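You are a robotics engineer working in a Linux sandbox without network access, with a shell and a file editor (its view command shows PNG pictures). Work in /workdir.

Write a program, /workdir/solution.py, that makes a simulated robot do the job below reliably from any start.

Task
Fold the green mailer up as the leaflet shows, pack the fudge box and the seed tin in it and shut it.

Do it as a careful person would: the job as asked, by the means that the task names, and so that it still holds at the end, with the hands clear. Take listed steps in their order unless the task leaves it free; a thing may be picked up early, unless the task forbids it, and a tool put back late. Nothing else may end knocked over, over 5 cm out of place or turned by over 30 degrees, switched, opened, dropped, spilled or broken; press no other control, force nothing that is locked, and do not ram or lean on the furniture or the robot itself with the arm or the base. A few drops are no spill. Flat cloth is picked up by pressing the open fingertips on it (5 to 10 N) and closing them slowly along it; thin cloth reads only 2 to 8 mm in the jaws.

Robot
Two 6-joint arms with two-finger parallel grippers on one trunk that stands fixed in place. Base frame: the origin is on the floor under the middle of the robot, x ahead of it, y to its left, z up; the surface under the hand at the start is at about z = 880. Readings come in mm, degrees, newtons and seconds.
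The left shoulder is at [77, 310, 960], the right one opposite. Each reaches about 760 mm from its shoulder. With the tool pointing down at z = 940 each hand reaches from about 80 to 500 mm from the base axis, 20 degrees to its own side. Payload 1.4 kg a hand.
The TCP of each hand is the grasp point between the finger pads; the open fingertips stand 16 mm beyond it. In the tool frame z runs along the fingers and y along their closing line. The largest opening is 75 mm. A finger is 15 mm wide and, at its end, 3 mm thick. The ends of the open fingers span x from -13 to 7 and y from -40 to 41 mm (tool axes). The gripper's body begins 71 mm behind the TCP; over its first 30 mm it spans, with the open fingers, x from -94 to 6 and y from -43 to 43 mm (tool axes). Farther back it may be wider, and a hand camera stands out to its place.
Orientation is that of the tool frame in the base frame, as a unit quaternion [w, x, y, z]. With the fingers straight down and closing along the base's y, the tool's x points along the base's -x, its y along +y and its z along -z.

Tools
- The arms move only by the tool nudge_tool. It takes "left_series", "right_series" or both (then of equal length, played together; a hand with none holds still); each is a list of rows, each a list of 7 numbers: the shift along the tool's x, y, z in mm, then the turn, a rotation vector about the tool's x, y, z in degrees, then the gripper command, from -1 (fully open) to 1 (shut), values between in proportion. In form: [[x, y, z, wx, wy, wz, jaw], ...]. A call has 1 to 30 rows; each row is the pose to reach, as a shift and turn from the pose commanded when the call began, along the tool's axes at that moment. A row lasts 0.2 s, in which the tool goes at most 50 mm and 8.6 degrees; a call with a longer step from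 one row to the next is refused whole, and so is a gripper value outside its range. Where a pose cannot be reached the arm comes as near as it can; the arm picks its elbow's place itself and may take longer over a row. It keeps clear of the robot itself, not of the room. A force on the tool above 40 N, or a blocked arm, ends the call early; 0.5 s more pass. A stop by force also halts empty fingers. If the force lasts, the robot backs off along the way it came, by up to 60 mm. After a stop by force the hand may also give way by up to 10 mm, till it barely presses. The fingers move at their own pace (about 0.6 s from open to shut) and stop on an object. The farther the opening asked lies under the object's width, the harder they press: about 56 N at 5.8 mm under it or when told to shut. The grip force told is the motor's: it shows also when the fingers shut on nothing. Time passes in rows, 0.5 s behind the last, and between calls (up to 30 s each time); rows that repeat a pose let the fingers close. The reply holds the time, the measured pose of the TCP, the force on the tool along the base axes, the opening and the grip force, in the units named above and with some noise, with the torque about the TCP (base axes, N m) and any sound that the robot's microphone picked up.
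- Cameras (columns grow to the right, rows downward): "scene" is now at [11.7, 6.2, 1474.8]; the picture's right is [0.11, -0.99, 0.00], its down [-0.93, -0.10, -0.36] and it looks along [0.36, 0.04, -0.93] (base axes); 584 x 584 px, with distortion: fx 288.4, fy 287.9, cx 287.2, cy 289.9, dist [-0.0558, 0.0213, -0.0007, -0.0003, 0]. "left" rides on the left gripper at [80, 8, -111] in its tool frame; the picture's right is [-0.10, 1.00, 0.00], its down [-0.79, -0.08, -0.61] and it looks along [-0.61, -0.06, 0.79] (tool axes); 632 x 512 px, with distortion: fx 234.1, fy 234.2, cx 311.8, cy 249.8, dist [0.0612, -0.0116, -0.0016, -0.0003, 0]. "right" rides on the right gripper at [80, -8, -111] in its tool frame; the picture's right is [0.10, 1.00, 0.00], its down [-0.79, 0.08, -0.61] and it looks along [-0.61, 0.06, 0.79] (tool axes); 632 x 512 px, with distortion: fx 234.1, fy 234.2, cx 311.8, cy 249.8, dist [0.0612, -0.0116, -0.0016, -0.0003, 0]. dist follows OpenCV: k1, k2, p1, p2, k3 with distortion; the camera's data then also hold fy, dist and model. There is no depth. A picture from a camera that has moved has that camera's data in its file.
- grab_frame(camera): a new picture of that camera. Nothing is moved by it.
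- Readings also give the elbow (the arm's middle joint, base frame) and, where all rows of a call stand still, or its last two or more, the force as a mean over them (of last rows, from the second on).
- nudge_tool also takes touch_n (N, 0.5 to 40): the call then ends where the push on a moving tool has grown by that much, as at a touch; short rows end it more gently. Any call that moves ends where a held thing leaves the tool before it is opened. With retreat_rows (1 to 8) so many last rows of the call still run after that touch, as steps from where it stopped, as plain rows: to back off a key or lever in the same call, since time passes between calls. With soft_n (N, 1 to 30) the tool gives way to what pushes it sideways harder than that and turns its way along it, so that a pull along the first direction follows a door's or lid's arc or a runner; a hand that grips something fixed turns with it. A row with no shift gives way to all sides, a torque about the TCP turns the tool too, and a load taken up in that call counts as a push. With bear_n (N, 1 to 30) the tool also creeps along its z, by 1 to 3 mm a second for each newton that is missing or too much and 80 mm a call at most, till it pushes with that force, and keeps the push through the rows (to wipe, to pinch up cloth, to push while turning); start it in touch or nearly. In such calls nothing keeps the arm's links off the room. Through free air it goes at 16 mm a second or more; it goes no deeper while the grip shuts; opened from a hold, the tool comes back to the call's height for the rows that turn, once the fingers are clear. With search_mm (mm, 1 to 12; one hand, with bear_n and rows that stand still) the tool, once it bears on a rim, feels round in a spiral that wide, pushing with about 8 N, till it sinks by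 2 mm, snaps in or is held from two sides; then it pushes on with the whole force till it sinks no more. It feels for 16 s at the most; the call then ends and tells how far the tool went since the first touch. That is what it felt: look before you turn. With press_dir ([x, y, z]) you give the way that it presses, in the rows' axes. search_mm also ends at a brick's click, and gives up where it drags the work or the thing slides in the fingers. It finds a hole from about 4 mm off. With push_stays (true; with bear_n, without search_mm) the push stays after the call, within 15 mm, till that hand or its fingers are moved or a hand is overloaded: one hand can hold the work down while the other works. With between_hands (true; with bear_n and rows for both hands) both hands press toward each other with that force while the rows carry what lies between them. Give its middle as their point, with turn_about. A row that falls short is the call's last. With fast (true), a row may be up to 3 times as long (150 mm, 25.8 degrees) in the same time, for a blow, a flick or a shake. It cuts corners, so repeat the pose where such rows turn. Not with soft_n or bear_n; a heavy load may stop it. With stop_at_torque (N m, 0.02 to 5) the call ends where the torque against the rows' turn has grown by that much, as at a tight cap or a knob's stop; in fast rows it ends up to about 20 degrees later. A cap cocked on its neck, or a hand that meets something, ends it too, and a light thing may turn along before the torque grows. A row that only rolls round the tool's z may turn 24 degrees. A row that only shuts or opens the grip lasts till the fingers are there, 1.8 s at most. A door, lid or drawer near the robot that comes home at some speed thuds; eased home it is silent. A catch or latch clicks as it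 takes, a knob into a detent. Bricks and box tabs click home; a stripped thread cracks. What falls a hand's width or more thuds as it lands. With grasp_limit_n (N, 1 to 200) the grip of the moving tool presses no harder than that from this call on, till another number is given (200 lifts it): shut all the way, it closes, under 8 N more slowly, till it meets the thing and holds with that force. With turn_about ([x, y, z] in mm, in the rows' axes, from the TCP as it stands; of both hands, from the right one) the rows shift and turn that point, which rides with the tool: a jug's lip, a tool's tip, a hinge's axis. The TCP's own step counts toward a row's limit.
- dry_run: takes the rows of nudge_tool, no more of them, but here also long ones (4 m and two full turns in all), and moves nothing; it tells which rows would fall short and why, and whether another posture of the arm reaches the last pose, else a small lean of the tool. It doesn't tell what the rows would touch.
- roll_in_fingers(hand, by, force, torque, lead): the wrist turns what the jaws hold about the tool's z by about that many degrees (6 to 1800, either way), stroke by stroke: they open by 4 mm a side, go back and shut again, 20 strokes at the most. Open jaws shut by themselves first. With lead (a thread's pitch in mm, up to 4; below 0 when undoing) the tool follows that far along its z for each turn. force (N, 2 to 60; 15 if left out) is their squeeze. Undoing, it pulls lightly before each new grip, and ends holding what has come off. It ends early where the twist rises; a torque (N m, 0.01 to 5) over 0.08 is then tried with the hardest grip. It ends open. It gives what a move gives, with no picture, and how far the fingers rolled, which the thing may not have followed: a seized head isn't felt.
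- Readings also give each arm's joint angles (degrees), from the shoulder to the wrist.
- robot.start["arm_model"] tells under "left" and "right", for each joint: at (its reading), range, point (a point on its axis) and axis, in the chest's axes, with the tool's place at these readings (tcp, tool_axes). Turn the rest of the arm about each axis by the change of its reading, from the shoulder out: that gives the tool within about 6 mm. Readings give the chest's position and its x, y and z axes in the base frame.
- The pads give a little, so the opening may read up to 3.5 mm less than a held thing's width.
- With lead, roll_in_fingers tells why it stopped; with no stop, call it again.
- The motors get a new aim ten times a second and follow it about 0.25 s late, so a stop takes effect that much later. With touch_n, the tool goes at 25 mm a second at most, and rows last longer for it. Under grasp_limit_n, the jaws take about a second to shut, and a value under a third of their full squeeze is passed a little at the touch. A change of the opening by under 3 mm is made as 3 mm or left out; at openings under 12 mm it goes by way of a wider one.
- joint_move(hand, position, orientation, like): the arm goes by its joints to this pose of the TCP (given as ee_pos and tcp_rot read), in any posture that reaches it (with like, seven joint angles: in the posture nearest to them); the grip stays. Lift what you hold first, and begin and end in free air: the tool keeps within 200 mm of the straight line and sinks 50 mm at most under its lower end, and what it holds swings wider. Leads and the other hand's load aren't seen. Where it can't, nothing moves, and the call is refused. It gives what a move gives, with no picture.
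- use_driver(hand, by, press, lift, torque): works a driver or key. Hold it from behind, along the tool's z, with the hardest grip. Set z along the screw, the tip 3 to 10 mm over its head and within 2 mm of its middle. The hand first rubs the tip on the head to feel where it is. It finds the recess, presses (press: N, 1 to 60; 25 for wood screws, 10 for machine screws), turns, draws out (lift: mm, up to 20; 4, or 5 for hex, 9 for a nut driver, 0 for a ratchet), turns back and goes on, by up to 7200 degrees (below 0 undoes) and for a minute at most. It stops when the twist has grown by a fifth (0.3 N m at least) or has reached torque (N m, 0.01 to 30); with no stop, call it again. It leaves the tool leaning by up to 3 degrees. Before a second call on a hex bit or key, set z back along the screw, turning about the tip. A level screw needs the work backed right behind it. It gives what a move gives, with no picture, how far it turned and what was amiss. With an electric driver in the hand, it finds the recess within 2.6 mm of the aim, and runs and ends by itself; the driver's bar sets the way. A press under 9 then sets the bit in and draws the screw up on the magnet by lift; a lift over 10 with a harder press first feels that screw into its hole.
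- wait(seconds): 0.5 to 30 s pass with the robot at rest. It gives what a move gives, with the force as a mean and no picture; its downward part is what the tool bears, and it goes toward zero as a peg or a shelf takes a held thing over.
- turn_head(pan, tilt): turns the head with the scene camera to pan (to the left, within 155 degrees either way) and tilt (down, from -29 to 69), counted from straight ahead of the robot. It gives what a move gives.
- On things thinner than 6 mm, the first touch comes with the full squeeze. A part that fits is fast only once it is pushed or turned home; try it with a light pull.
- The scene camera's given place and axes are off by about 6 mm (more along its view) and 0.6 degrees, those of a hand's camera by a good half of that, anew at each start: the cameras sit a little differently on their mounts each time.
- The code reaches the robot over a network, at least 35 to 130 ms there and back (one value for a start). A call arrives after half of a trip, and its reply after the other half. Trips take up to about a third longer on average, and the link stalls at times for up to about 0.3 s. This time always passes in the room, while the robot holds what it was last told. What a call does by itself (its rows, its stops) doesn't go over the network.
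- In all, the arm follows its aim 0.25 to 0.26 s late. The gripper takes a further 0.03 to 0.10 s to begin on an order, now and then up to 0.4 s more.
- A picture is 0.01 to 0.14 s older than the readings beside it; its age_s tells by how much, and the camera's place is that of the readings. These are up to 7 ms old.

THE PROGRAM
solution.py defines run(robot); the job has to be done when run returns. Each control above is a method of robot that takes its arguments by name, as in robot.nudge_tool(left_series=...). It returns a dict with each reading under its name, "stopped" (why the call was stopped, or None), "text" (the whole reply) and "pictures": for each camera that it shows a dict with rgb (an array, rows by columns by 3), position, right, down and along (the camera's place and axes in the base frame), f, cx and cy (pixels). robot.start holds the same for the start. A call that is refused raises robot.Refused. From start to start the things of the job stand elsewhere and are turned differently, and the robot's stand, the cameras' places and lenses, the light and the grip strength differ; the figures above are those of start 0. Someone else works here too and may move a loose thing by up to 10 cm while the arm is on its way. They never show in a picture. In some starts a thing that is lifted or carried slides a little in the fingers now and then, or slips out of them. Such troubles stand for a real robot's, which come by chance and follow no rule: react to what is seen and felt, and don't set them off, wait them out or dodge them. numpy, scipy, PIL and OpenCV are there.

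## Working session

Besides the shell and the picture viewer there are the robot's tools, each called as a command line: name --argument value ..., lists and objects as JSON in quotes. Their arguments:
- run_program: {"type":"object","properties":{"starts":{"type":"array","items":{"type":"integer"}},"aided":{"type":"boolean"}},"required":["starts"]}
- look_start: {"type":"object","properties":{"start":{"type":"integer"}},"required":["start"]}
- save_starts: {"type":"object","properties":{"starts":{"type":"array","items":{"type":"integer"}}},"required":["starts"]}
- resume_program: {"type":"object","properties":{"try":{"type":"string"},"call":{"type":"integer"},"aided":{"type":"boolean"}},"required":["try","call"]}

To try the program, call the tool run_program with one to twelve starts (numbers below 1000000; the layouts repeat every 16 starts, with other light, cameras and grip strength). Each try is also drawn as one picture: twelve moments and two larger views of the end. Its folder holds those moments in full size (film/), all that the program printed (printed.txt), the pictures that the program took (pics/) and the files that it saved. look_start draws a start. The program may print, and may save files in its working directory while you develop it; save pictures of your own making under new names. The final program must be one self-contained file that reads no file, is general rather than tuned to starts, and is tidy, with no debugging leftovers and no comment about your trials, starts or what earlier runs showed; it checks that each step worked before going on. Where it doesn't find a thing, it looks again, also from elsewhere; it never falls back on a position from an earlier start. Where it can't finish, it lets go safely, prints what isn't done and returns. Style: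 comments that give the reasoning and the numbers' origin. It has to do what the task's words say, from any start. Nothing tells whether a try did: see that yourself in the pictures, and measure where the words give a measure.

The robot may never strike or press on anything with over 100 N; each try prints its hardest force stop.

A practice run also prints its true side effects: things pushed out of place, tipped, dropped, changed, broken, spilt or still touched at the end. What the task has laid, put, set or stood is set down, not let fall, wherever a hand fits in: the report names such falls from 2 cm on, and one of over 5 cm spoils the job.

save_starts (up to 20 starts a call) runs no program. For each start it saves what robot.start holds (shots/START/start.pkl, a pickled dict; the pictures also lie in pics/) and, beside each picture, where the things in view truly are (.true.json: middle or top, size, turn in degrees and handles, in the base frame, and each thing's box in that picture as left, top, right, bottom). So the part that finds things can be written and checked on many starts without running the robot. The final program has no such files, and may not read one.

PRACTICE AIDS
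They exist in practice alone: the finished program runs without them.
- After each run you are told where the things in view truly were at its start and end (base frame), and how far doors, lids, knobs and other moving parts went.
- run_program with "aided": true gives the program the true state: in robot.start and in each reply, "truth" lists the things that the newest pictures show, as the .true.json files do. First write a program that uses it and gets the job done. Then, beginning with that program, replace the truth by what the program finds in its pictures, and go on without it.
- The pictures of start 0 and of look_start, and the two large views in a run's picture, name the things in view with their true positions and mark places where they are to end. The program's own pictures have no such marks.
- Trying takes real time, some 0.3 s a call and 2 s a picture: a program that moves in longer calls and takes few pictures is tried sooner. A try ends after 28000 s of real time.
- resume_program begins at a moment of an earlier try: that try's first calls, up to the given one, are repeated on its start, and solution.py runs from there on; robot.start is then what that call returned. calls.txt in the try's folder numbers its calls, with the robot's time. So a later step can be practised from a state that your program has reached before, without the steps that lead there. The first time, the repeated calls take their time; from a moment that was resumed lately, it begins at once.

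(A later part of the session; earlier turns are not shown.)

```bash
cd /workdir/dev; cat steps.py lab.py; cat lg mont.py core.py
```

```text
PINCH = (28, 3, 180); SPOT = [75, -68, 30]
def pinch(b, h, M, other={}):
    H = Side(h, M)
    swing(b, **{h: (H([105, -71, 88], PINCH), J(40))}, **other)
    b.go(**{h: [H(SPOT, PINCH), H(SPOT, PINCH, w=0)]}, step=25, hold=2); b.say('pinched', M, [h])
EARS = {('left', 1): (30, 22, -15), ('left', -1): (35, 0, -15), ('right', 1): (45, 25, 150), ('right', -1): (40, 0, 195)}
def ear_pose(H, sg, th, wall, r=50, off=7, F=0.):
    d = np.array([cosd(th), -sg * sind(th), 0]); n = np.array([sind(th), sg * cosd(th), 0]); T = about([0, sg * 66.5, 1.5], U, sg * (wall - 90))
    return H(apply(T, np.array([105, sg * 66.5, 20]) + r * d + off * n), EARS[H.h, sg], -F * T[:3, :3] @ n)
def ears(b, h, M, hold=7, bw=73):
    H = Side(h, M)
    swing(b, **{h: (H([215, 30, 50], EARS[h, 1]), 1)})
    for sg in (1, -1):
        E = lambda t, *a, **k: ear_pose(H, sg, t, bw if sg > 0 else 88, *a, **k)
        b.go(**{h: [E(-18, 88), E(-18)] + [E(t, F=1 + t / 160) for t in range(5, 166, 20)]}, step=45, turn=8, hold=hold); b.say('ear', M, [h])
        b.go(**{h: [E(t) for t in (135, 105, 75)] + [H([190, -20, 45], EARS[h, -1])]}, step=45, turn=8); b.say('released', M, [h])
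def ear_grip(h, M, wall, ear, r=44, up=0., lean=38, out=0.):
    c = 'L' if h == 'left' else 'R'; s = -SIDE[h]; F = frames({'back': wall, 'back ear ' + c: ear})['back ear ' + c]
    R = tool([-s * sind(lean), -cosd(lean), 0], np.array([s, 0, 0.]))
    return M @ pose(np.eye(3), [0, 0, 1.45]) @ F @ back(ftip(R, [s * (105 + r), 66.5 + 44, out]), up)
class Wall:
    def __init__(s, h, M): s.H = Side(h, M)
    def one(s, c, lam, F=(0, 0), w=0.): return s.H([c[0], -15, c[1]], rotv(V, -lam) @ orient(0, 12, -90), [F[0], 0, F[1]], w=w)
    def jaws(s, I, O, F):
        I, O = np.array(I, float), np.array(O, float)
        return s.one((I + O) / 2, np.degrees(np.arctan2(I[1] - O[1], O[0] - I[0])), F, np.linalg.norm(I - O))
def raise_side(b, h, M, roll=7, z=6, press=8, lean=10):
    W = Wall(h, M); o = OTHER[h]
    A = b.at(o); A[2, 3] += 1; A0 = A; A = M @ about([0, -66.5, 1.5], U, lean) @ inv(M) @ A
    swing(b, **{h: W.one((268, z + 30), 52)})
    b.go(**{h: [W.one((265, z), 52)], o: [M @ about([108 * SIDE[h], 0, 0], V, roll * SIDE[h]) @ inv(M) @ A]}, step=30, hold=1); b.say('rolled', M)
    b.go(**{h: [W.one((222, z), 52)]})
    arc = lambda t, r=112: (108.4 + r * cosd(t) + 4 * sind(t), 1.5 + r * sind(t) - 4 * cosd(t))
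    b.go(**{o: [loaded(o, A, [0, 0, -press], A[:3, 3])], h: [W.one(arc(t), 52 - max(t - 70, 0) / 4, (-sind(t), cosd(t))) for t in (12 + z / 3, 28, 42, 56, 70, 85, 98)]}, step=30); b.say('side up', M, [h])
    b.go(**{h: [W.jaws((73, 100), (118, 56), (-1.5, -1))], o: [loaded(o, M @ about([0, -66.5, 1.5], U, -0.4 * lean) @ inv(M) @ A0, [0, 0, -5], A[:3, 3])]}, step=12); b.say('half', M, [h])
def roll_over(b, h, M):
    W = Wall(h, M)
    b.go(**{h: [W.jaws(I, O, F) for I, O, F in (((58, 76), (111, 43), (0, -2)), ((55, 58), (111, 33), (0, -2)))]}, step=16); b.say('over', M, [h])
    b.go(**{h: [W.jaws(I, O, F) for I, O, F in (((57, 38), (111, 22), (0, -1)), ((72, 17), (111, 13), (0, 0)))] + [W.one((99, 10), -2, w=30)]}, step=16, hold=1); b.say('down', M, [h])
    b.go(**{h: [W.one((102, 10), 0, w=0)]}, hold=3); b.say('squeezed', M, [h])
    b.go(**{h: [W.one((105, 11), 0, w=0)] * 2 + [W.one((105, 9), 0, (0, -11), w=0)]}, step=6, hold=1, grasp_limit_n=7); b.say('pressed', M, [h])
    b.go(**{h: [W.one((105, 8), 0, w=30), W.one((105, 25), 0, w=30)]}, step=10, hold=1, grasp_limit_n=200); b.say('opened', M, [h])
def lift(T, d): return pose(np.eye(3), [0, 0, d]) @ T
def pack(b, h, M, name, u):
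    t = b.truth[name]; R = orient(0, 28, -90); load = [(x, 0, 12 - 0.5 * x, 32) for x in (-30, 0, 30)]
    G = max((flat_pose(*t['centre'][:2], t['yaw'] + f - 90, t['foot_top_z'][0]) @ ftip(R, [0, 0, 5]) for f in (0, 180)), key=lambda T: ik(h, T)[1])
    travel(b, h, (back(G, 40, 30), -1)); b.snap(h)
    b.go(**{h: [lift(G, 25), G]}, step=25, hold=1); b.say('at item', hands=[h]); print('   wanted', apply(G, [0, 0, 16]))
    b.go(**{h: [(G, 1)]}, grasp_limit_n=9); b.say('gripped', hands=[h]); print(b.r[h + '_finger_force'])
    b.go(**{h: [lift(G, 60)]}, step=30); b.snap(h)
    G = M @ ftip(R, [u, 2, 3 + 6])
    travel(b, h, lift(G, 75), load); b.snap(h)
    b.go(**{h: [lift(G, 15), lift(G, -1)]}, step=20, hold=1); b.say('set', M, [h])
    b.go(**{h: [(lift(G, -1), J(63))] * 2}, grasp_limit_n=200)
    b.go(**{h: [back(G, 20, 50)]}, step=30); b.snap(h); b.say('packed', M, [h]); print(apply(inv(mailer(b)), b.truth[name]['centre']), b.truth[name]['yaw'], b.truth[name]['tilt'])
def onlid(a, s, d, lid=0): return apply(frames({'back': 89, 'lid': lid})['lid'], [-a, 131.5 + s, d]) * [-1, 1, 1] + [0, 0, 1.45]
def onflap(a, lid, flap, d, off): return apply(frames({'back': 89, 'lid': lid, 'flap': flap})['flap'], [a, 261.5 + d, -off]) + [0, 0, 1.45]
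def pinch_flap(b, h, M):
    H = Side(h, M); G = H(onflap(60, 0, 0, 25, 0), (50, 0, 0))
    travel(b, h, (back(G, 60), J(50))); b.go(**{h: [G, (G, 1)]}, step=25, hold=2); b.say('flap pinched', M, [h])
FORK = {'right': (75, 30, 190), 'left': (55, 10, 0)}
def fork(b, h, M):
    H = Side(h, M); o = FORK[h]; G = lambda a, d, w=62: H(onlid(a, 62, d), o, w=w)
    travel(b, h, G(175, -48))
    b.go(**{h: [G(140, -48), G(130, -10), G(100, 8)]}, step=18); b.say('wing 90', M, [h])
    b.go(**{h: [G(68, 8)]}, step=12); b.say('wing 135', M, [h])
    b.go(**{h: [G(68, 2, 0)]}, hold=3); b.say('wing flat', M, [h])
def straddle(H, lid, flap, lu, r=40, az=180):
    A, B = onlid(0, 130 - r, -1.5, lid), onflap(0, lid, flap, r, 1.5)
    return H((A + B) / 2, rotv(U, lid + flap / 2 - 90) @ orient(lu, 0, az), w=np.linalg.norm(A - B))
def on_lid(H, lid, lv, lu, w, s=90, off=0, F=None, az=180):
    return H(onlid(0, s, -1.5 - off, lid) - w / 2 * np.array([0, cosd(lv), sind(lv)]), rotv(U, lv) @ orient(lu, 0, az), F, w=w)
def on_corner(H, lid, flap, lu, w, off=0, F=None, d=14):
    lv = 15 - lid / 4
    return H(onflap(0, lid, flap, d, 1.5) + [0, w / 2 * cosd(lv), off + w / 2 * sind(lv)], rotv(U, lv) @ orient(lu, 0, 180), F, w=w)

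def mailer(b):
    m = b.truth['green mailer']
    return flat_pose(m['centre'][0], m['centre'][1], m['yaw'], 740.)
def sind(a): return np.sin(np.radians(a))
def cosd(a): return np.cos(np.radians(a))
def ftip(R, p, y=0., x=0.):
    """tool pose that puts the point (x, y, 16) of the tool at p"""
    return pose(R, np.asarray(p, float) - R @ [x, y, 16])
def where(b, h, M, y=0., x=0.):
    return (inv(M) @ b.at(h) @ [x, y, 16, 1])[:3]
KQ = np.array([330, 330, 190, 20, 13, 10.])
def loaded(h, T, F, p):
    """the pose to command so that the hand, at T, pushes with F (N) at the point p"""
    q = ik(h, T)[0]; _, P, A = fk(h, q, True)
    return fk(h, q + np.degrees(np.cross(A, (p - P) / 1000) @ F / KQ))
def J(w): return 1 - 2 * w / 75
class Frame:
    def __init__(s, M): s.M = M
    def __call__(s, h, p, z, x, y=0., F=None, w=None):
        T = s.M @ ftip(tool(z, np.array(x, float)), p, y)
        if F is not None: T = loaded(h, T, s.M[:3, :3] @ F, apply(s.M, p))
        return T if w is None else (T, J(w))
U, V, Z = np.eye(3)
def about(p, axis, deg):
    R = rotv(axis, deg); p = np.asarray(p, float)
    return pose(R, p - R @ p)
def push(h, T, F):
    return loaded(h, T, np.asarray(F, float), apply(T, [0, 0, 12]))
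def orient(lu, lv, az):
    """tool pointing along (tan lu, tan lv, -1), its x towards the azimuth az (0: +u, 90: +v) before the lean"""
    z = unit([np.tan(np.radians(lu)), np.tan(np.radians(lv)), -1]); ax = np.cross(-Z, z)
    R = rotv(ax, np.degrees(np.arccos(-z[2]))) if np.linalg.norm(ax) > 1e-9 else np.eye(3)
    return R @ tool(-Z, np.array([cosd(az), sind(az), 0]))
def P(h, M, p, o, F=None, y=0., w=None):
    T = M @ ftip(orient(*o), p, y)
    if F is not None: T = loaded(h, T, M[:3, :3] @ F, apply(M, p))
    return T if w is None else (T, J(w))
def back(T, d, up=0): return pose(np.eye(3), [0, 0, up]) @ T @ pose(np.eye(3), [0, 0, -d])
OTHER = {'left': 'right', 'right': 'left'}
class Side:
    """poses of one hand at the box M, written with a = distance outward on that hand's own side"""
    def __init__(s, h, M): s.h, s.M = h, M
    def __call__(s, p, o, F=None, y=0., w=None):
        R = orient(*o) if isinstance(o, tuple) else o
        T = ftip(R, [-p[0], p[1], p[2]], y); flip = np.diag([-SIDE[s.h], 1., 1])
        if s.h == 'right': T = np.diag([-1., 1, 1, 1]) @ T @ np.diag([1., -1, 1, 1])
        T = s.M @ T
        if F is not None: T = loaded(s.h, T, s.M[:3, :3] @ flip @ F, apply(s.M, flip @ p))
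        return T if w is None else (T, J(w))
#!/bin/bash
d=${1:-$(ls -d /workdir/runs/* | tail -1)}; echo $d; cat $d/log.txt | sed -E 's/ [A-Z]+=-?[01]\.[0-9]//g' | sed -E "s/ [LR](BE|FE|OW)=(89|90)\.[0-9]//g; s/ [LR]IW=(9[7-9]|100)\.[0-9]//g; s/ [LR]WT=(79|8[0-2])\.[0-9]//g" | cut -c1-300
import sys
from PIL import Image, ImageDraw
out=sys.argv[1]; cols=int(sys.argv[2]); sc=float(sys.argv[3]); fs=sys.argv[4:]
ims=[Image.open(f).convert('RGB') for f in fs]
w=int(max(i.width for i in ims)*sc); h=int(max(i.height for i in ims)*sc)
rows=(len(ims)+cols-1)//cols
W=Image.new('RGB',(w*cols,h*rows))
for k,(im,f) in enumerate(zip(ims,fs)):
    im=im.resize((int(im.width*sc),int(im.height*sc)),Image.LANCZOS)
    ImageDraw.Draw(im).text((3,3),f.split('/')[-1],fill=(255,0,255))
    W.paste(im,(w*(k%cols),h*(k//cols)))
W.save(out)
import glob, json, pickle, time, os
from PIL import Image
for f in sorted(glob.glob('/workdir/src/[a-z]_*.py')): exec(compile(open(f).read(), f, 'exec'))
np.set_printoptions(precision=1, suppress=True, linewidth=220)
def pic(path):
    d = json.load(open(path[:-4] + '.json')); d['rgb'] = np.array(Image.open(path).convert('RGB')); return d
def start_of(st): return pickle.load(open(f'/workdir/shots/{st}/start.pkl', 'rb'))
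NAMES = {'front wall': 'front', 'back wall': 'back', 'lid': 'lid', 'tuck flap': 'flap'}
for w in ('left', 'right'):
    NAMES.update({f'{w} {k}': f'{w} {k}' for k in ('front ear', 'back ear', 'outer wall', 'wall top', 'inner wall')}); NAMES[f'{w} lid wing'] = f'{w} wing'
def overlay(view, box, path=None):
    im = cv2.resize(view.rgb.astype(np.uint8), None, fx=2, fy=2, interpolation=cv2.INTER_CUBIC)
    for F, p in zip(box.frames(), PANELS.values()):
        cv2.polylines(im, [np.round((view.project(apply(F, p.rim)) * 2 + .5) * 8).astype(np.int32)], True, (255, 255, 255), 1, cv2.LINE_AA, 3)
    for q in view.outline(box, 3)[2]: cv2.circle(im, tuple(np.round(q * 2 + .5).astype(int).tolist()), 2, (255, 0, 255), -1)
    if path: Image.fromarray(im).save(path)
    return im
```

```bash
cd /workdir/dev; cat setup.py | head -80; for e in e14 e15 e16 e17 e18 e19 e20 e21 e22; do echo "#### $e"; cat $e.py; done
```

```text
DOWN = np.diag([-1., 1, -1])
VIEWS = [[4, 40, 100, 63, 65, 29], [-15, 54, 67, 64, 50, 63], [34, 10, 147, -20, 83, -22], [20, 51, 69, 78, 60, -85]]
MIRROR = np.diag([1., -1, 1, 1])

def mirrored(T):
    return MIRROR @ T @ MIRROR

def swing(b, **goals):
    """free-air move by the joints, both arms together"""
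    q = {h: (ik(h, b.cmd[h])[0], ik(h, b.told(h, g[0] if isinstance(g, tuple) else g))[0]) for h, g in goals.items()}
    for n in range(2, 60):
        t = (1 - np.cos(np.pi * np.arange(n + 1) / n)) / 2; t = 0.6 * t + 0.4 * np.arange(n + 1) / n
        way = {h: [fk(h, a + (c - a) * u) for u in t] for h, (a, c) in q.items()}
        if all(np.linalg.norm(B[:3, 3] - A[:3, 3]) < 75 and np.linalg.norm(rvec(A[:3, :3].T @ B[:3, :3])) < 20 for w in way.values() for A, B in zip(w, w[1:])): break
    jaw = {h: g[1] if isinstance(g, tuple) else b.jaw[h] for h, g in goals.items()}
    return b.rows({h: [(T, jaw[h]) for T in w[1:]] for h, w in way.items()}, fast=True)

PARK = {'left': pose(DOWN, [300, 480, 970]), 'right': pose(DOWN, [270, -380, 980])}

def look_flat(b, z=741.45):
    v = View(b.snap('scene')[0])
    sc, M = search_blank(v, z, [400, 150], 350, np.arange(-180, 180, 5), cell=8.)
    sc, M = search_blank(v, z, M[:2, 3], 30, yaw_of(M) + np.arange(-4, 4.1, 1), cell=3.)
    print('   blank', sc, M[:3, 3], yaw_of(M))
    return v, M

def setup(b, goal):
    b.cal = {h: (np.zeros(6),) * 3 for h in SIDE}
    swing(b, left=PARK['left'], right=PARK['right'])
    v, M = look_flat(b)
    if goal is not None:
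        G = goal(M)
        grip = pose(np.array([[0, 1, 0], [-1, 0, 0], [0, 0, 1.]]) @ np.diag([1., -1, -1]), [0, 0, 17.5])
        up = lambda T, d: pose(np.eye(3), [0, 0, d]) @ T
        swing(b, left=up(M @ grip, 35))
        b.go(left=[up(M @ grip, -15)], step=5, touch_n=6); b.say('touch')
        dz = b.at('left')[2, 3] - (M @ grip)[2, 3] - 6
        b.go(left=[up(M @ grip, dz), up(G @ grip, dz)], step=12, turn=4); b.say('dragged')
        b.go(left=[up(G @ grip, 10), up(G @ grip, 60)]); swing(b, left=PARK['left'])
        v, M = look_flat(b); print('   wanted', G[:3, 3], yaw_of(G))
    shots = {h: [] for h in SIDE}
    for q in VIEWS:
        T = pose(np.eye(3), [0, M[1, 3] * 0.6, 0]) @ fk('left', q); U = pose(np.eye(3), [0, M[1, 3] * 0.6, 0]) @ mirrored(fk('left', q))
        for k in range(30):
            if ik('right', U)[1] > 4: break
            U = pose(np.eye(3), [-5, -5, 0]) @ U
        swing(b, left=T, right=U); b.say('view')
        for h in SIDE:
            view = View(b.snap(h)[0]); shots[h].append((view, ik(h, view.told @ inv(mount_of(h)))[0], mount_of(h)))
    b.cal, M, b.scene = calibrate(shots, M, v)
    print('CAL', {h: [c.round(2).tolist() for c in b.cal[h]] for h in SIDE}, M[:3, 3].round(2).tolist(), round(yaw_of(M), 2), (inv(v.told) @ b.scene).round(5).tolist())
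    return M
#### e14

def run(robot):
    b = Bot(robot); M = mailer(b); W = Frame(M); b.cmd['right'] = b.reading('right')
    zr = [-0.5, 0, -1]; say = lambda l: b.say(l, M, ['right'])
    def arc(a, off, r=54): return W('right', [60, -64 - r * cosd(a) - off * sind(a), r * sind(a) - off * cosd(a)], zr, U)
    zl = [0.8, 0, -1]
    b.go(left=[W('left', [16, 38, 10], [0.7, -0.3, -1], -U), W('left', [-70, 20, 10], zl, -U), W('left', [-70, 20, 1], zl, -U, F=[0, 0, -18])], right=[arc(55, 4)])
    for top, hold in ((160, 0), (160, 5)):
        b.go(right=[arc(a, 4 - (a - 55) / 8) for a in range(55, top + 1, 10)], step=25); say('folded')
        if hold: b.call('wait', seconds=hold); say('held')
        b.go(right=[arc(a, 4) for a in range(top - 10, 54, -15)], step=25); say('released')
    b.go(right=[arc(70, 4, 80), arc(115, 0, 80), arc(115, 0)], step=25)
    for low in (55, 20):
        b.go(right=[arc(a, -4 - (100 - a) / 8) for a in range(100, low - 1, -10)], step=25); say('opened')
        b.go(right=[arc(a, -4) for a in range(low + 15, 116, 15)], step=25); say('released')
#### e15

def run(robot):
    b = Bot(robot); M = mailer(b); W = Frame(M); zp = [0, 0.1, -1]
    b.go(left=[W('left', [-70, 20, 15], [0.8, 0, -1], -U), W('left', [-150, 60, 110], [0.3, 0, -1], -U)],
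         right=[W('right', [50, -100, 80], -Z, U), W('right', [30, -72, 80], zp, U, w=40)], step=25)
    b.go(right=[W('right', [30, -68, 30], zp, U)]); b.go(right=[W('right', [30, -68, 30], zp, U, w=0)]); b.say('pinched', M, ['right'])
    G = flat_pose(335, 130, -85, 740.)
    b.go(right=[Frame(G)('right', [30, -68, 30], zp, U)], step=15); b.say('moved', G, ['right'])
    b.go(right=[Frame(G)('right', [30, -68, 30], zp, U, w=30)]); b.go(right=[Frame(G)('right', [30, -72, 85], zp, U)]); b.say('off', G, ['right'])
    M = mailer(b); W = Frame(M)
    zh = [0, 0.15, -1]; zl = [0, -sind(6), -cosd(6)]; y = -37.5
    Q = lambda v, z, F=None: W('left', [-114, v, z], zl, U, y, F)
    swing(b, right=(W('right', [30, -35, 90], zh, U), 1), left=(Q(259, 40), -1))
    b.go(right=[W('right', [30, -35, 8], zh, U), W('right', [30, -35, 1], zh, U, F=[0, 0, -20])], left=[Q(259, 5), Q(259, -6)], step=15); b.say('hold', M, ['right'])
    say = lambda l: b.say(l, M, ['left'], y)
    say('down'); z0 = where(b, 'left', M, y)[2]; b.snap('left')
    b.go(left=[Q(252, z0, [0, -1, -4]), Q(252, z0, [0, -5, -5])], step=6); say('edge')
    v0 = where(b, 'left', M, y)[1]
    for a in (5, 15, 25, 35):
        w = a * 0.4
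        b.go(left=[Q(v0 - 65 * (1 - cosd(w)) - 120 * (1 - cosd(w + a)), z0 + 65 * sind(w) + 120 * sind(w + a), [0, -4 * cosd(a), -4 * sind(a)])], step=10); say('up')
    b.snap('left')
#### e16

def run(robot):
    b = Bot(robot); M = mailer(b); W = Frame(M)
    def fork(a, l, phi, off=0., w=25, u=-122): return M @ frames({'back': a, 'lid': l, 'wing L': w})['wing L'] @ ftip(tool([cosd(phi), sind(phi), 0], -V), [u, 212, off])
    roll = M @ about([108, 0, 0], V, 8) @ inv(M); A = b.at('right')
    entry = M @ ftip(rotv(V, 33) @ tool([cosd(15), sind(15), 0], -V), [-122, 212, 32])
    back = lambda T, d, up=0: pose(np.eye(3), [0, 0, up]) @ T @ pose(np.eye(3), [0, 0, -d])
    swing(b, left=(back(entry, 55, -15), J(40)))
    b.go(right=[roll @ A]); b.say('rolled', M); b.snap('left')
    b.go(left=[entry]); b.say('in', M, ['left'])
    zh = [0, -0.1, -1]
    b.go(right=[A], hold=1); b.go(right=[(A, J(35))], hold=1); b.say('unrolled', M)
    b.go(right=[W('right', [10, -35, 20], zh, U, 17.5), W('right', [10, -35, 1], zh, U, 17.5, F=[0, 0, -22])], left=[(entry, J(30))]); b.say('hold', M)
    b.snap('left')
    for a, l, phi in ((15, 8, 15), (28, 13, 8), (40, 15, -8), (52, 17, -22), (62, 19, -28)):
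        b.go(left=[push('left', fork(a, l, phi, 13), 1.3 * (M[:3, :3] @ [0, -sind(a + l), cosd(a + l)]))], step=30); b.say(f'arc {a}', M, ['left'])
    b.go(left=[(fork(62, 19, -28), 1)], hold=1); b.say('pinched', M, ['left']); b.snap('left')
    for a, l, F in ((80, 10, [0, -2, 0]), (100, -5, [0, -4, -1]), (120, -25, [0, -3, -4]), (138, -45, [0, -2, -6])):
        b.go(left=[push('left', fork(a, l, -28), M[:3, :3] @ F)], step=15); b.say(f'drive {a}', M)
    b.snap('left', 'scene')
#### e17

def run(robot):
    b = Bot(robot); M = mailer(b); W = Frame(M)
    def fork(a, l, phi, off=0., w=25, u=-122): return M @ frames({'back': a, 'lid': l, 'wing L': w})['wing L'] @ ftip(tool([cosd(phi), sind(phi), 0], -V), [u, 212, off])
    zh = [-0.35, -0.08, -1]
    b.go(right=[W('right', [20, -35, 20], zh, U, -17.5), W('right', [20, -35, 1], zh, U, -17.5, F=[0, 0, -22])], left=[(b.aim('left'), J(30))]); b.say('hold', M)
    b.snap('left')
    for a, l, phi in ((15, 8, 15), (28, 13, 8), (40, 15, -8), (52, 17, -22), (62, 19, -28)):
        b.go(left=[push('left', fork(a, l, phi, 13), 1.3 * (M[:3, :3] @ [0, -sind(a + l), cosd(a + l)]))], step=30); b.say(f'arc {a}', M, ['left'])
    b.go(left=[(fork(62, 19, -28), 1)], hold=1); b.say('pinched', M, ['left']); b.snap('left')
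    for a, l, F in ((80, 10, [0, -2, 0]), (100, -5, [0, -4, -1]), (120, -25, [0, -3, -4]), (138, -45, [0, -2, -6])):
        b.go(left=[push('left', fork(a, l, -28), M[:3, :3] @ F)], step=15); b.say(f'drive {a}', M)
    b.snap('left', 'scene')
#### e18

def run(robot):
    b = Bot(robot); M = mailer(b); W = Frame(M)
    def fork(a, l, phi, off=0., w=25, u=-122): return M @ frames({'back': a, 'lid': l, 'wing L': w})['wing L'] @ ftip(tool([cosd(phi), sind(phi), 0], -V), [u, 212, off])
    for a, l, F in ((95, -15, [0, -6, 0]), (100, -30, [0, -7, -2]), (120, -50, [0, -6, -6]), (138, -65, [0, -4, -10])):
        b.go(left=[push('left', fork(a, l, -28), M[:3, :3] @ F)], step=15); b.say(f'drive {a} {l}', M); print(b.r['left_ft_torque'], rvec(inv(b.aim('left'))[:3,:3] @ b.at('left')[:3,:3]))
    b.snap('left')
    b.call('wait', seconds=4); b.say('held', M, ['left'])
    b.go(left=[fork(110, -40, -28), fork(85, -20, -28)], step=15); b.say('back', M, ['left'])
    b.go(left=[(fork(85, -20, -28), -1)], hold=2); b.say('open', M, ['left'])
    b.snap('left')
#### e19

def run(robot):
    b = Bot(robot); M = mailer(b); L = lambda *a, **k: P('left', M, *a, **k); R = lambda *a, **k: P('right', M, *a, **k)
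    ol, oh = (55, 15, -45), (-30, 10, -105)
    def lid(a, l, u=-100, off=-7, F=0): return L(apply(frames({'back': a, 'lid': l})['lid'], [u, 205, off]), ol, F * np.array([0, -sind(a + l), cosd(a + l)]))
    b.go(left=[lid(70, 5, -185), lid(35, 0, -185, -25), lid(35, 0, -110, -20)], step=30); b.say('under', M, ['left'])
    for a, l in ((55, 6), (80, 8), (100, 11), (120, 13), (130, 14), (138, 15)):
        b.go(left=[lid(a, l, F=1.5)], step=30); b.say(f'arc {a}', M, ['left'])
    b.snap('left'); b.call('wait', seconds=4); b.say('held', M)
    b.go(left=[lid(a, 5) for a in (120, 100, 80, 55)], step=20); b.say('back', M, ['left']); b.snap('left')
#### e20

def run(robot):
    b = Bot(robot); M = mailer(b); L = lambda *a, **k: P('left', M, *a, **k); R = lambda *a, **k: P('right', M, *a, **k)
    def ear(sg, th, r=45, off=7, F=0., z=32):
        d = np.array([-cosd(th), -sg * sind(th), 0]); n = np.array([-sind(th), sg * cosd(th), 0]); t = np.clip(th / 110, 0, 1)
        o = (50, 10, -110) if sg < 0 else (55 - 10 * t, 25 * t, -60 - 50 * t)
        return L(np.array([-105, sg * 70, z]) + r * d + off * n, o, -F * n)
    b.go(left=[L([-190, 146, 112], (55, 15, -45)), ear(1, -25, 85), ear(1, -25)], step=30); b.say('behind', M, ['left'])
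    for th in (45, 90, 120, 145):
        b.go(left=[ear(1, t, F=1) for t in range(th - 30, th + 1, 15)], step=30); b.say(f'back ear {th}', M, ['left'])
    b.snap('left'); b.call('wait', seconds=1.5); b.say('held', M, ['left'])
    b.go(left=[ear(1, t) for t in (130, 110, 90, 70, 50)], step=30); b.say('released', M, ['left'])
    b.go(left=[L([-190, 0, 40], (50, 10, -110)), ear(-1, -20, 90), ear(-1, -20)], step=30); b.say('in front', M, ['left'])
    for th in (45, 90, 120, 145):
        b.go(left=[ear(-1, t, F=1) for t in range(th - 30, th + 1, 15)], step=30); b.say(f'front ear {th}', M, ['left'])
    b.snap('left'); b.call('wait', seconds=1.5); b.say('held', M, ['left'])
    b.go(left=[ear(-1, t) for t in (130, 110, 90, 70, 50)] + [L([-190, -20, 80], (50, 10, -110))], step=30); b.say('released', M, ['left']); b.snap('left')
#### e21

def run(robot):
    b = Bot(robot); M = mailer(b); L = lambda *a, **k: P('left', M, *a, **k); R = lambda *a, **k: P('right', M, *a, **k)
    op = (0, 6, 0)
    b.go(right=[back(b.at('right'), 0, 100)], step=40)
    swing(b, right=(R([55, -72, 85], op), J(40)))
    b.go(right=[R([55, -68, 28], op), R([55, -68, 28], op, w=0)], step=25, hold=2); b.say('pinched', M, ['right'])
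    M = flat_pose(400, 115, -90, 740.)
    def ear(sg, th, r=45, off=7, F=0., z=32):
        d = np.array([-cosd(th), -sg * sind(th), 0]); n = np.array([-sind(th), sg * cosd(th), 0])
        return L(np.array([-105, sg * 70, z]) + r * d + off * n, (50, 10, -110), -F * n)
    b.go(right=[R([55, -68, 28], op), R([55, -68, 28], op, [0, 0, -6])], left=[L([-200, -40, 60], (50, 10, -110)), ear(-1, -15, 90)], step=20); b.say('moved', M)
    M = mailer(b)
    b.go(left=[ear(-1, -15)] + [ear(-1, t, F=1) for t in range(0, 151, 15)], step=30); b.say('front ear', M, ['left'])
    def jaws(I, O, F=None):
        I, O = np.array(I, float), np.array(O, float); w = np.linalg.norm(I - O); lam = np.degrees(np.arctan2(I[1] - O[1], O[0] - I[0]))
        return one((I + O) / 2, lam, F, w)
    def one(c, lam, F=None, w=0.):
        p = [-c[0], -20, c[1]]; T = M @ ftip(rotv(V, -lam) @ orient(0, 12, -90), p)
        if F is not None: T = loaded('left', T, M[:3, :3] @ [-F[0], 0, F[1]], apply(M, p))
        return T, J(w)
    b.go(left=[ear(-1, t) for t in (130, 110, 90, 70, 50)] + [L([-200, -20, 50], (50, 10, -110)), one((270, 30), 55), one((265, 6), 55)], step=30); b.say('released', M, ['left'])
    A = b.at('right'); A[2, 3] += 1
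    b.go(right=[M @ about([108, 0, 0], V, 7) @ inv(M) @ A]); b.say('rolled', M, ['right'])
    b.go(left=[one((226, 6), 55)]); b.say('in', M, ['left'])
    arc = lambda t, r=112: (108.4 + r * cosd(t) + 4 * sind(t), 1.5 + r * sind(t) - 4 * cosd(t))
    b.go(right=[loaded('right', A, [0, 0, -8], A[:3, 3])], left=[one(arc(12), 55)]); b.say('unrolled', M)
    for ts in ((25, 40), (55, 70), (85, 98)):
        b.go(left=[one(arc(t), 55 - max(t - 60, 0) / 4, (-sind(t), cosd(t))) for t in ts], step=30); b.say(f'side {ts}', M, ['left'])
    b.snap('left')
    for I, O, F in (((90, 110), (132, 66), (-1.5, 0)), ((73, 100), (118, 56), (-1.5, -1)), ((60, 76), (111, 43), (0, -2)), ((63, 45), (110, 25), (0, -2)), ((80, 26), (110, 19), (0, -1))):
        b.go(left=[jaws(I, O, F)], step=12); b.say(f'roll {I}', M, ['left'])
    b.snap('left')
    b.go(left=[one((105, 20), 0, None, 11)], step=8, hold=1); b.say('closed', M, ['left'])
    b.go(left=[one((105, 20), 0, None, 0)], hold=2); b.say('squeezed', M, ['left']); b.snap('left')
    b.go(left=[one((100, 20), 0, None, 40), one((100, 90), 0, None, 40)], hold=1); b.say('off', M, ['left']); b.snap('left')
#### e22

def run(robot):
    b = Bot(robot); M = mailer(b); L = lambda *a, **k: P('left', M, *a, **k); R = lambda *a, **k: P('right', M, *a, **k)
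    def lid(a, l, u=-100, off=-7, F=0): return L(apply(frames({'back': a, 'lid': l})['lid'], [u, 205, off]), (55, 15, -45), F * np.array([0, -sind(a + l), cosd(a + l)]))
    b.call('wait', seconds=12); b.say('held', M, [])
    b.go(left=[lid(a, 5) for a in (120, 100, 80, 60)] + [lid(60, 5, -190)], step=20); b.say('back', M, ['left'])
    b.go(right=[back(b.at('right'), 0, 100)], step=40)
    pinch(b, 'right', M)
    M = flat_pose(390, 115, -90, 740.); K = Side('right', M)
    b.go(right=[K([72, -68, 28], PINCH), K([72, -68, 28], PINCH, [0, 0, -6])], step=12); b.say('moved', M, ['right']); M = mailer(b)
    ears(b, 'left', M, (4, 1)); side(b, 'left', mailer(b))
```

```bash
cd /workdir/dev; for e in e23 e24 e25 e26 e27 e28 e29 e30 e31 e32 e33 e34 e35 e36; do echo "#### $e"; cat $e.py; done; ls ../runs | tr '\n' ' '
```

```text
#### e23

def run(robot):
    b = Bot(robot); M = mailer(b); K = Side('left', M); H = Side('right', M); EAR = (0, 29, -90)
    b.go(left=[K([175, 15, 95], (20, 29, -90), w=45), K([110, 15, 85], EAR, w=45), K([110, 25, 25], EAR, w=45)], step=30)
    b.go(left=[K([107, 25, 25], EAR, w=0)], hold=3); b.say('ear pinched', M, ['left'])
    A = M @ about([0, 66.5, 1.5], U, 15) @ inv(M) @ K([105, 25, 25], EAR)
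    b.go(left=[A, push('left', A, [0, 0, -15])], right=[H([72, -68, 28], PINCH, w=0)] * 3 + [H([72, -68, 28], PINCH, w=40)] * 2 + [H([92, -73, 85], PINCH, w=40)], step=30, turn=6); b.say('upright', M)
    ears(b, 'right', M, (0.5, 0.5)); M = mailer(b); H = Side('right', M); h = 'right'
    def one(c, lam, F=(0, 0), w=0.): return H([c[0], -15, c[1]], rotv(V, -lam) @ orient(0, 12, -90), [F[0], 0, F[1]], w=w)
    def jaws(I, O, F):
        I, O = np.array(I, float), np.array(O, float)
        return one((I + O) / 2, np.degrees(np.arctan2(I[1] - O[1], O[0] - I[0])), F, np.linalg.norm(I - O))
    b.go(right=[one((270, 60), 50), one((265, 30), 50)], step=30)
    b.go(left=[A, M @ about([-108, 0, 0], V, -13) @ inv(M) @ A], hold=1); b.say('rolled', M)
    b.go(right=[one((222, 30), 50)]); b.say('under', M, [h])
    arc = lambda t, r=112: (108.4 + r * cosd(t) + 4 * sind(t), 1.5 + r * sind(t) - 4 * cosd(t))
    b.go(left=[A, push('left', A, [0, 0, -15])], right=[one(arc(t), 50 - max(t - 80, 0) / 4, (-sind(t), cosd(t))) for t in (20, 30, 40, 55, 70, 85, 98)], step=30); b.say('side up', M)
    for I, O, F in (((73, 100), (118, 56), (-1.5, -1)), ((60, 76), (111, 43), (0, -2)), ((60, 60), (111, 33), (0, -2)), ((63, 45), (110, 25), (0, -2)), ((80, 26), (110, 19), (0, -1))):
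        stop = b.go(**{h: [jaws(I, O, F)]}, step=12); b.say(f'roll {I}', M, [h])
        if b.ang.get(h + ' inner wall', 0) - b.ang.get(h + ' wall top', 0) > 50: b.snap(h); return
    b.snap(h)
    b.go(**{h: [one((105, 20), 0, w=11)]}, step=8, hold=1); b.say('closed', M, [h])
    b.go(**{h: [one((105, 20), 0, w=0)]}, hold=2); b.say('squeezed', M, [h]); b.snap(h)
    b.go(**{h: [one((100, 20), 0, w=40), one((100, 90), 0, w=40)]}, hold=1); b.say('off', M, [h]); b.snap(h)
#### e24

def run(robot):
    b = Bot(robot); M = mailer(b); L = lambda *a, **k: P('left', M, *a, **k); b.loud = True
    def lid(a, l, u=-100, v=205, off=-7, F=0, o=(55, 15, -45)): return L(apply(frames({'back': a, 'lid': l})['lid'], [u, v, off]), o, F * np.array([0, -sind(a + l), cosd(a + l)]))
    def wall(a, F=0): return lid(a, 0, -80, 120, -7, F, (40, 10, -45))
    b.go(left=[lid(138, 8, -90, 165, F=2, o=(48, 12, -45)), wall(140, 3)], step=25); b.say('on wall', M, ['left'])
    b.go(left=[wall(150, 3.5)], step=10); b.say('150', M, ['left'])
    b.go(left=[wall(160, 4)], step=10, hold=5); b.say('160', M, ['left']); b.snap('left'); b.say('seen', M, [])
    b.loud = False
    b.go(left=[wall(140), lid(125, 3, -90, 165, o=(48, 12, -45))] + [lid(a, 3) for a in (110, 90, 70)] + [lid(70, 3, -190)], step=25); b.say('back', M, ['left'])
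    b.go(right=[back(b.at('right'), 0, 100)], step=40)
    pinch(b, 'right', M)
    M = flat_pose(390, 115, -90, 740.); K = Side('right', M)
    b.go(right=[K([72, -68, 28], PINCH), K([72, -68, 28], PINCH, [0, 0, -6])], step=12); b.say('moved', M, ['right']); M = mailer(b)
    ears(b, 'left', M, (0.5, 0.5)); side(b, 'left', mailer(b))
#### e25

def run(robot):
    b = Bot(robot); M = mailer(b); K = Side('left', M); H = Side('right', M)
    b.go(right=[H([72, -68, 28], (20, 6, 180), w=40)] * 2 + [H([95, -73, 90], (20, 6, 180)), H([170, -60, 110], (30, 6, 180))], left=[K([170, -40, 100], (40, 10, -105))], step=40)
    pinch(b, 'left', M); b.go(left=[push('left', K(SPOT, PINCH), [0, 0, -6])]); M = mailer(b)
    ears(b, 'right', M); M = mailer(b)
    raise_side(b, 'right', M, 13, 28); M = mailer(b); K = Side('left', M); EAR = (0, 35, -85)
    b.go(left=[K(SPOT, PINCH, w=40)] * 2 + [K([105, -71, 90], PINCH)], step=40); b.say('let go', M)
    swing(b, left=K([112, 5, 100], EAR, w=40)); b.loud = True
    b.go(left=[K([112, 34, 51], EAR), K([107, 34, 51], EAR, w=0)], hold=2); b.say('ear pinched', M)
    b.go(left=[K([105, 22, 43], EAR, [0, 0, -3]), K([105, 21, 41], EAR, [0, 0, -9])], step=8, hold=1); b.say('upright', M); b.loud = False
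    b.snap('scene'); b.say('seen', M, [])
    roll_over(b, 'right', mailer(b))
#### e26

def run(robot):
    b = Bot(robot); M = mailer(b)
    ears(b, 'right', M); M = mailer(b)
    raise_side(b, 'right', M, 11, 28); M = mailer(b); K = Side('left', M)
    if b.ang['right outer wall'] < 60: return
    b.go(left=[K(SPOT, PINCH, w=40)] * 2 + [K([105, -71, 90], PINCH)], step=40); b.say('let go', M); M = mailer(b)
    bw, e = b.ang['back wall'], b.ang['left back ear']; G = lambda *a, **k: ear_grip('left', M, *a, **k)
    swing(b, left=(G(bw, e, up=55), J(35))); b.loud = True
    b.go(left=[G(bw, e), (G(bw, e), 1)], hold=2); b.say('ear pinched', M)
    b.go(left=[G(90, e), push('left', G(91, e), [0, 0, -6])], step=8, turn=5, hold=1); b.say('upright', M); b.loud = False
    b.snap('scene'); b.say('seen', M, [])
    roll_over(b, 'right', mailer(b))
#### e27

def run(robot):
    b = Bot(robot); M = mailer(b); h = 'right'; W = Wall(h, M)
    for I, O, F in (((55, 38), (110, 22), (0, -1)), ((72, 17), (111, 13), (0, 0))):
        b.go(**{h: [W.jaws(I, O, F)]}, step=12); b.say(f'roll {I}', M, [h])
    for k in range(4):
        b.go(**{h: [W.one((99 + k, 11), -2, w=30)]}, hold=1); b.say('open', M, [h])
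        b.go(**{h: [W.one((101 + k, 11), 0, w=0)]}, hold=4); b.say('squeezed', M, [h]); print('   ', b.r['right_ft_torque'], b.r['right_finger_force'])
        if b.r['right_width'] < 12: break
    b.snap(h)
    b.go(**{h: [W.one((105, 11), 0, w=0)]}, hold=1); b.say('centred', M, [h])
    b.go(**{h: [W.one((100, 14), 0, w=40)]}, hold=3); b.say('opened', M, [h]); b.snap(h)
#### e28

def run(robot):
    b = Bot(robot); M = mailer(b); h = 'right'; W = Wall(h, M)
    b.go(**{h: [W.one((105, 11), 0, w=0)]}, hold=1, grasp_limit_n=7); b.say('slack', M, [h]); print('   ', b.r['right_finger_force'])
    for F in (10, 20):
        b.go(**{h: [W.one((105, 9), 0, (0, -F), w=0)]}, step=6, hold=1); b.say(f'press {F}', M, [h])
    b.go(**{h: [W.one((105, 9), 0, w=0)]}, step=8, grasp_limit_n=200); b.say('eased', M, [h])
    b.go(**{h: [W.one((104, 11), 0, w=40)]}, hold=3); b.say('opened', M, [h]); b.snap(h)
#### e29

def run(robot):
    b = Bot(robot); M = mailer(b); W = Wall('right', M); A = b.at('left')
    b.go(right=[W.one((105, 25), 0, w=40), W.one((105, 25), 0, w=0)], left=[(A, J(35))] * 3 + [back(A, 50)], hold=1, step=25); b.say('holding', M)
    b.go(right=[W.one((105, 25), 0, (0, -6), w=0)], left=[Side('left', M)([190, 0, 90], (25, 25, -60))], step=40); M = mailer(b)
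    ears(b, 'left', M, bw=86); M = mailer(b)
    raise_side(b, 'left', M, 8, 6, 8, 0)
    if b.ang['left outer wall'] < 60: return
    roll_over(b, 'left', mailer(b)); b.snap('scene'); b.say('seen', M, [])
#### e30

def run(robot):
    b = Bot(robot); M = mailer(b); A = b.at('left'); B = b.at('right')
    b.go(left=[back(A, 30), M @ pose(np.eye(3), [0, -40, 0]) @ inv(M) @ back(A, 70)], step=20); b.say('left out', M)
    travel(b, 'left', PARK['left']); M = mailer(b); N = flat_pose(385, 55, -90, 740); B = N @ inv(M) @ B
    b.go(right=[lift(B, 3), B], step=15, hold=1); b.say('moved', N)
    b.go(right=[(B, J(35))] * 3 + [back(B, 45)], step=20); b.say('right out', N)
    travel(b, 'right', PARK['right']); b.snap('scene'); b.say('parked', N, []); M = mailer(b)
    pack(b, 'right', M, 'fudge box', -34)
    pack(b, 'right', mailer(b), 'seed tin', 38)
    travel(b, 'right', PARK['right']); b.snap('scene'); b.say('parked', M, [])
#### e31

def run(robot):
    b = Bot(robot); M = mailer(b)
    pack(b, 'right', M, 'fudge box', -34)
    pack(b, 'right', mailer(b), 'seed tin', 38)
    travel(b, 'right', PARK['right']); b.snap('scene'); b.say('parked', M, [])
#### e32

def run(robot):
    b = Bot(robot); M = mailer(b); L = Side('left', M); R = Side('right', M)
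    pinch_flap(b, 'left', M); fork(b, 'right', M); b.snap('scene')
    A = b.aim('left'); b.go(left=[(A, J(40))] * 2 + [back(A, 55)], step=25); b.say('flap free', M)
    M = mailer(b); L = Side('left', M); o = (55, 10, 0)
    travel(b, 'left', (L(onflap(45, 0, -25, 42, 7), o), 1))
    b.go(left=[L(onflap(45, 0, f, 42, 7), o) for f in range(0, 146, 18)], step=16, hold=3); b.say('flap', M); b.snap('scene')
    b.go(left=[L(onflap(45, 0, f, 42, 7), o) for f in (120, 95, 70)] + [L(onflap(90, 0, 50, 42, 7), o)], step=16, hold=3); b.say('flap off', M); b.snap('scene')
    B = b.aim('right'); b.go(right=[(B, J(62))] * 3 + [R(onlid(110, 62, 8), FORK['right']), R(onlid(150, 62, 0), FORK['right'])], step=16, hold=2); b.say('wing off', M)
    b.snap('scene'); b.say('seen', M, [])
#### e33

def run(robot):
    b = Bot(robot); M = mailer(b); o = (10, 30, 180); ob = (-50, -20, -100)
    S = P('right', M, [65, 71, 40], ob)
    travel(b, 'right', (P('right', M, [100, 90, 70], ob), 1)); b.go(right=[P('right', M, [65, 82, 40], ob), S]); b.say('backstop', M, ['right'])
    G = lambda l, f, off=4, F=0: P('left', M, onflap(45, l, f, 38, off), o, F * (onflap(0, l, f, 0, 0) - onflap(0, l, f, 0, 1)))
    travel(b, 'left', (G(0, 61, 30), 1))
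    for l, f, F in ((0, 61, 0), (30, 72, 1), (52, 95, 3), (60, 106, 4), (68, 108, 4), (73, 104, 3)):
        b.go(left=[G(l, f, 4, F)] if l != 30 else [G(15, 65), G(l, f, 4, F)], right=[P('right', M, [65, 71, 40], ob, [0, -F * .8, 0])], step=12); b.say(f'close {l} {f}', M)
        if l in (52, 68): b.snap('scene'); b.say('seen', M, [])
#### e34

def run(robot):
    b = Bot(robot); M = mailer(b); H = Side('left', M); lu = 27
    travel(b, 'right', P('right', M, [190, 20, 110], (-35, 20, 0)))
    travel(b, 'left', on_corner(H, 0, 61, lu, 68, 22))
    def do(label, way, **k):
        b.go(left=way, step=12, **k); b.say(label, M, ['left'])
    do('on top', [on_corner(H, 0, 61, lu, 68, 2, [0, -1, -5])])
    do('lid 25', [on_corner(H, l, 61, lu, 68, 0, [0, -2, -F]) for l, F in ((8, 7), (16, 6), (25, 5))])
    do('lid 50', [on_corner(H, l, 61, lu, 68, 1, [0, -1, -F]) for l, F in ((37, 4), (50, 3))])
    do('straddle', [straddle(H, 56, 61, lu)])
    do('squeeze 85', [straddle(H, 58, 73, lu), straddle(H, 58, 85, lu)], hold=1)
    do('squeeze 108', [straddle(H, 59, 97, lu), straddle(H, 60, 108, lu)], hold=1); b.snap('right')
    do('lid 66', [straddle(H, 66, 108, lu)], hold=1)
    do('lid 73', [straddle(H, 73, 108, lu)], hold=1); b.snap('right')
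#### e35

def run(robot):
    b = Bot(robot); M = mailer(b); H = Side('left', M); lu = 27; ob = (-50, -15, -100)
    S = lambda F, v=71: P('right', M, [25, v, 42], ob, [0, -F, 0])
    travel(b, 'right', (P('right', M, [60, 95, 75], ob), 1)); b.go(right=[S(0, 84), S(0)]); b.say('backstop', M)
    def do(label, way, F, **k):
        b.go(left=[(push('left', T, M[:3, :3] @ [0, F, 0]), j) for T, j in way], right=[S(F)], step=12, **k); b.say(label, M)
    do('squeeze 85', [straddle(H, 52, 85, lu)], 2, hold=1)
    do('squeeze 108', [straddle(H, 55, 97, lu), straddle(H, 57, 109, lu)], 4, hold=1); b.snap('right')
    do('lid 66', [straddle(H, 66, 109, lu)], 4, hold=1)
    do('lid 73', [straddle(H, 73, 108, lu)], 3, hold=1); b.snap('right')
#### e36

def run(robot):
    b = Bot(robot); M = mailer(b); H = Side('left', M); lu = 27
    def do(label, way, **k):
        b.go(left=way, step=8, **k); b.say(label, M, ['left'])
    do('lid 76', [on_lid(H, 74, 25, lu, 50), on_lid(H, 77, 10, lu, 50)], hold=1)
    do('lid 84', [on_lid(H, 84, 0, lu, 50)], hold=1)
    do('lid 90', [on_lid(H, 90, -8, lu, 50, F=[0, 0, -3])], hold=1)
    do('press', [on_lid(H, 91, -8, lu, 50, F=[0, 0, -10])], hold=6); b.snap('right')
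    do('up', [on_lid(H, 90, -8, lu, 50, off=o) for o in (0, 8, 25, 60)], hold=2)
    travel(b, 'right', PARK['right']); b.snap('scene'); b.say('seen', M, [])
    b.call('wait', seconds=3); b.snap('scene'); b.say('seen', M, [])
002_start0 003_start0 003_start12 004_start0 005_start0 006_start0 006_start12 006_start13 006_start4 007_start0 008_start0 009_start0 010_start0 011_start0 012_start0 013_start0 014_start0 015_start0 016_start0 017_start0 018_start0 019_start0 020_start0 021_start0 022_start0 023_start0 024_start0 025_start0 026_start0 027_start0 028_start0 029_start0 030_start0 031_start0 032_start0 033_start0 034_start0 035_start0 036_start0 037_start0 038_start0 039_start0 040_start0 041_start0 042_start0 043_start0 044_start0 045_start0 046_start0 047_start0 047_start1 047_start10 047_start12 047_start13 047_start2 047_start3 047_start4 047_start5 047_start6 047_start7 047_start8 
```

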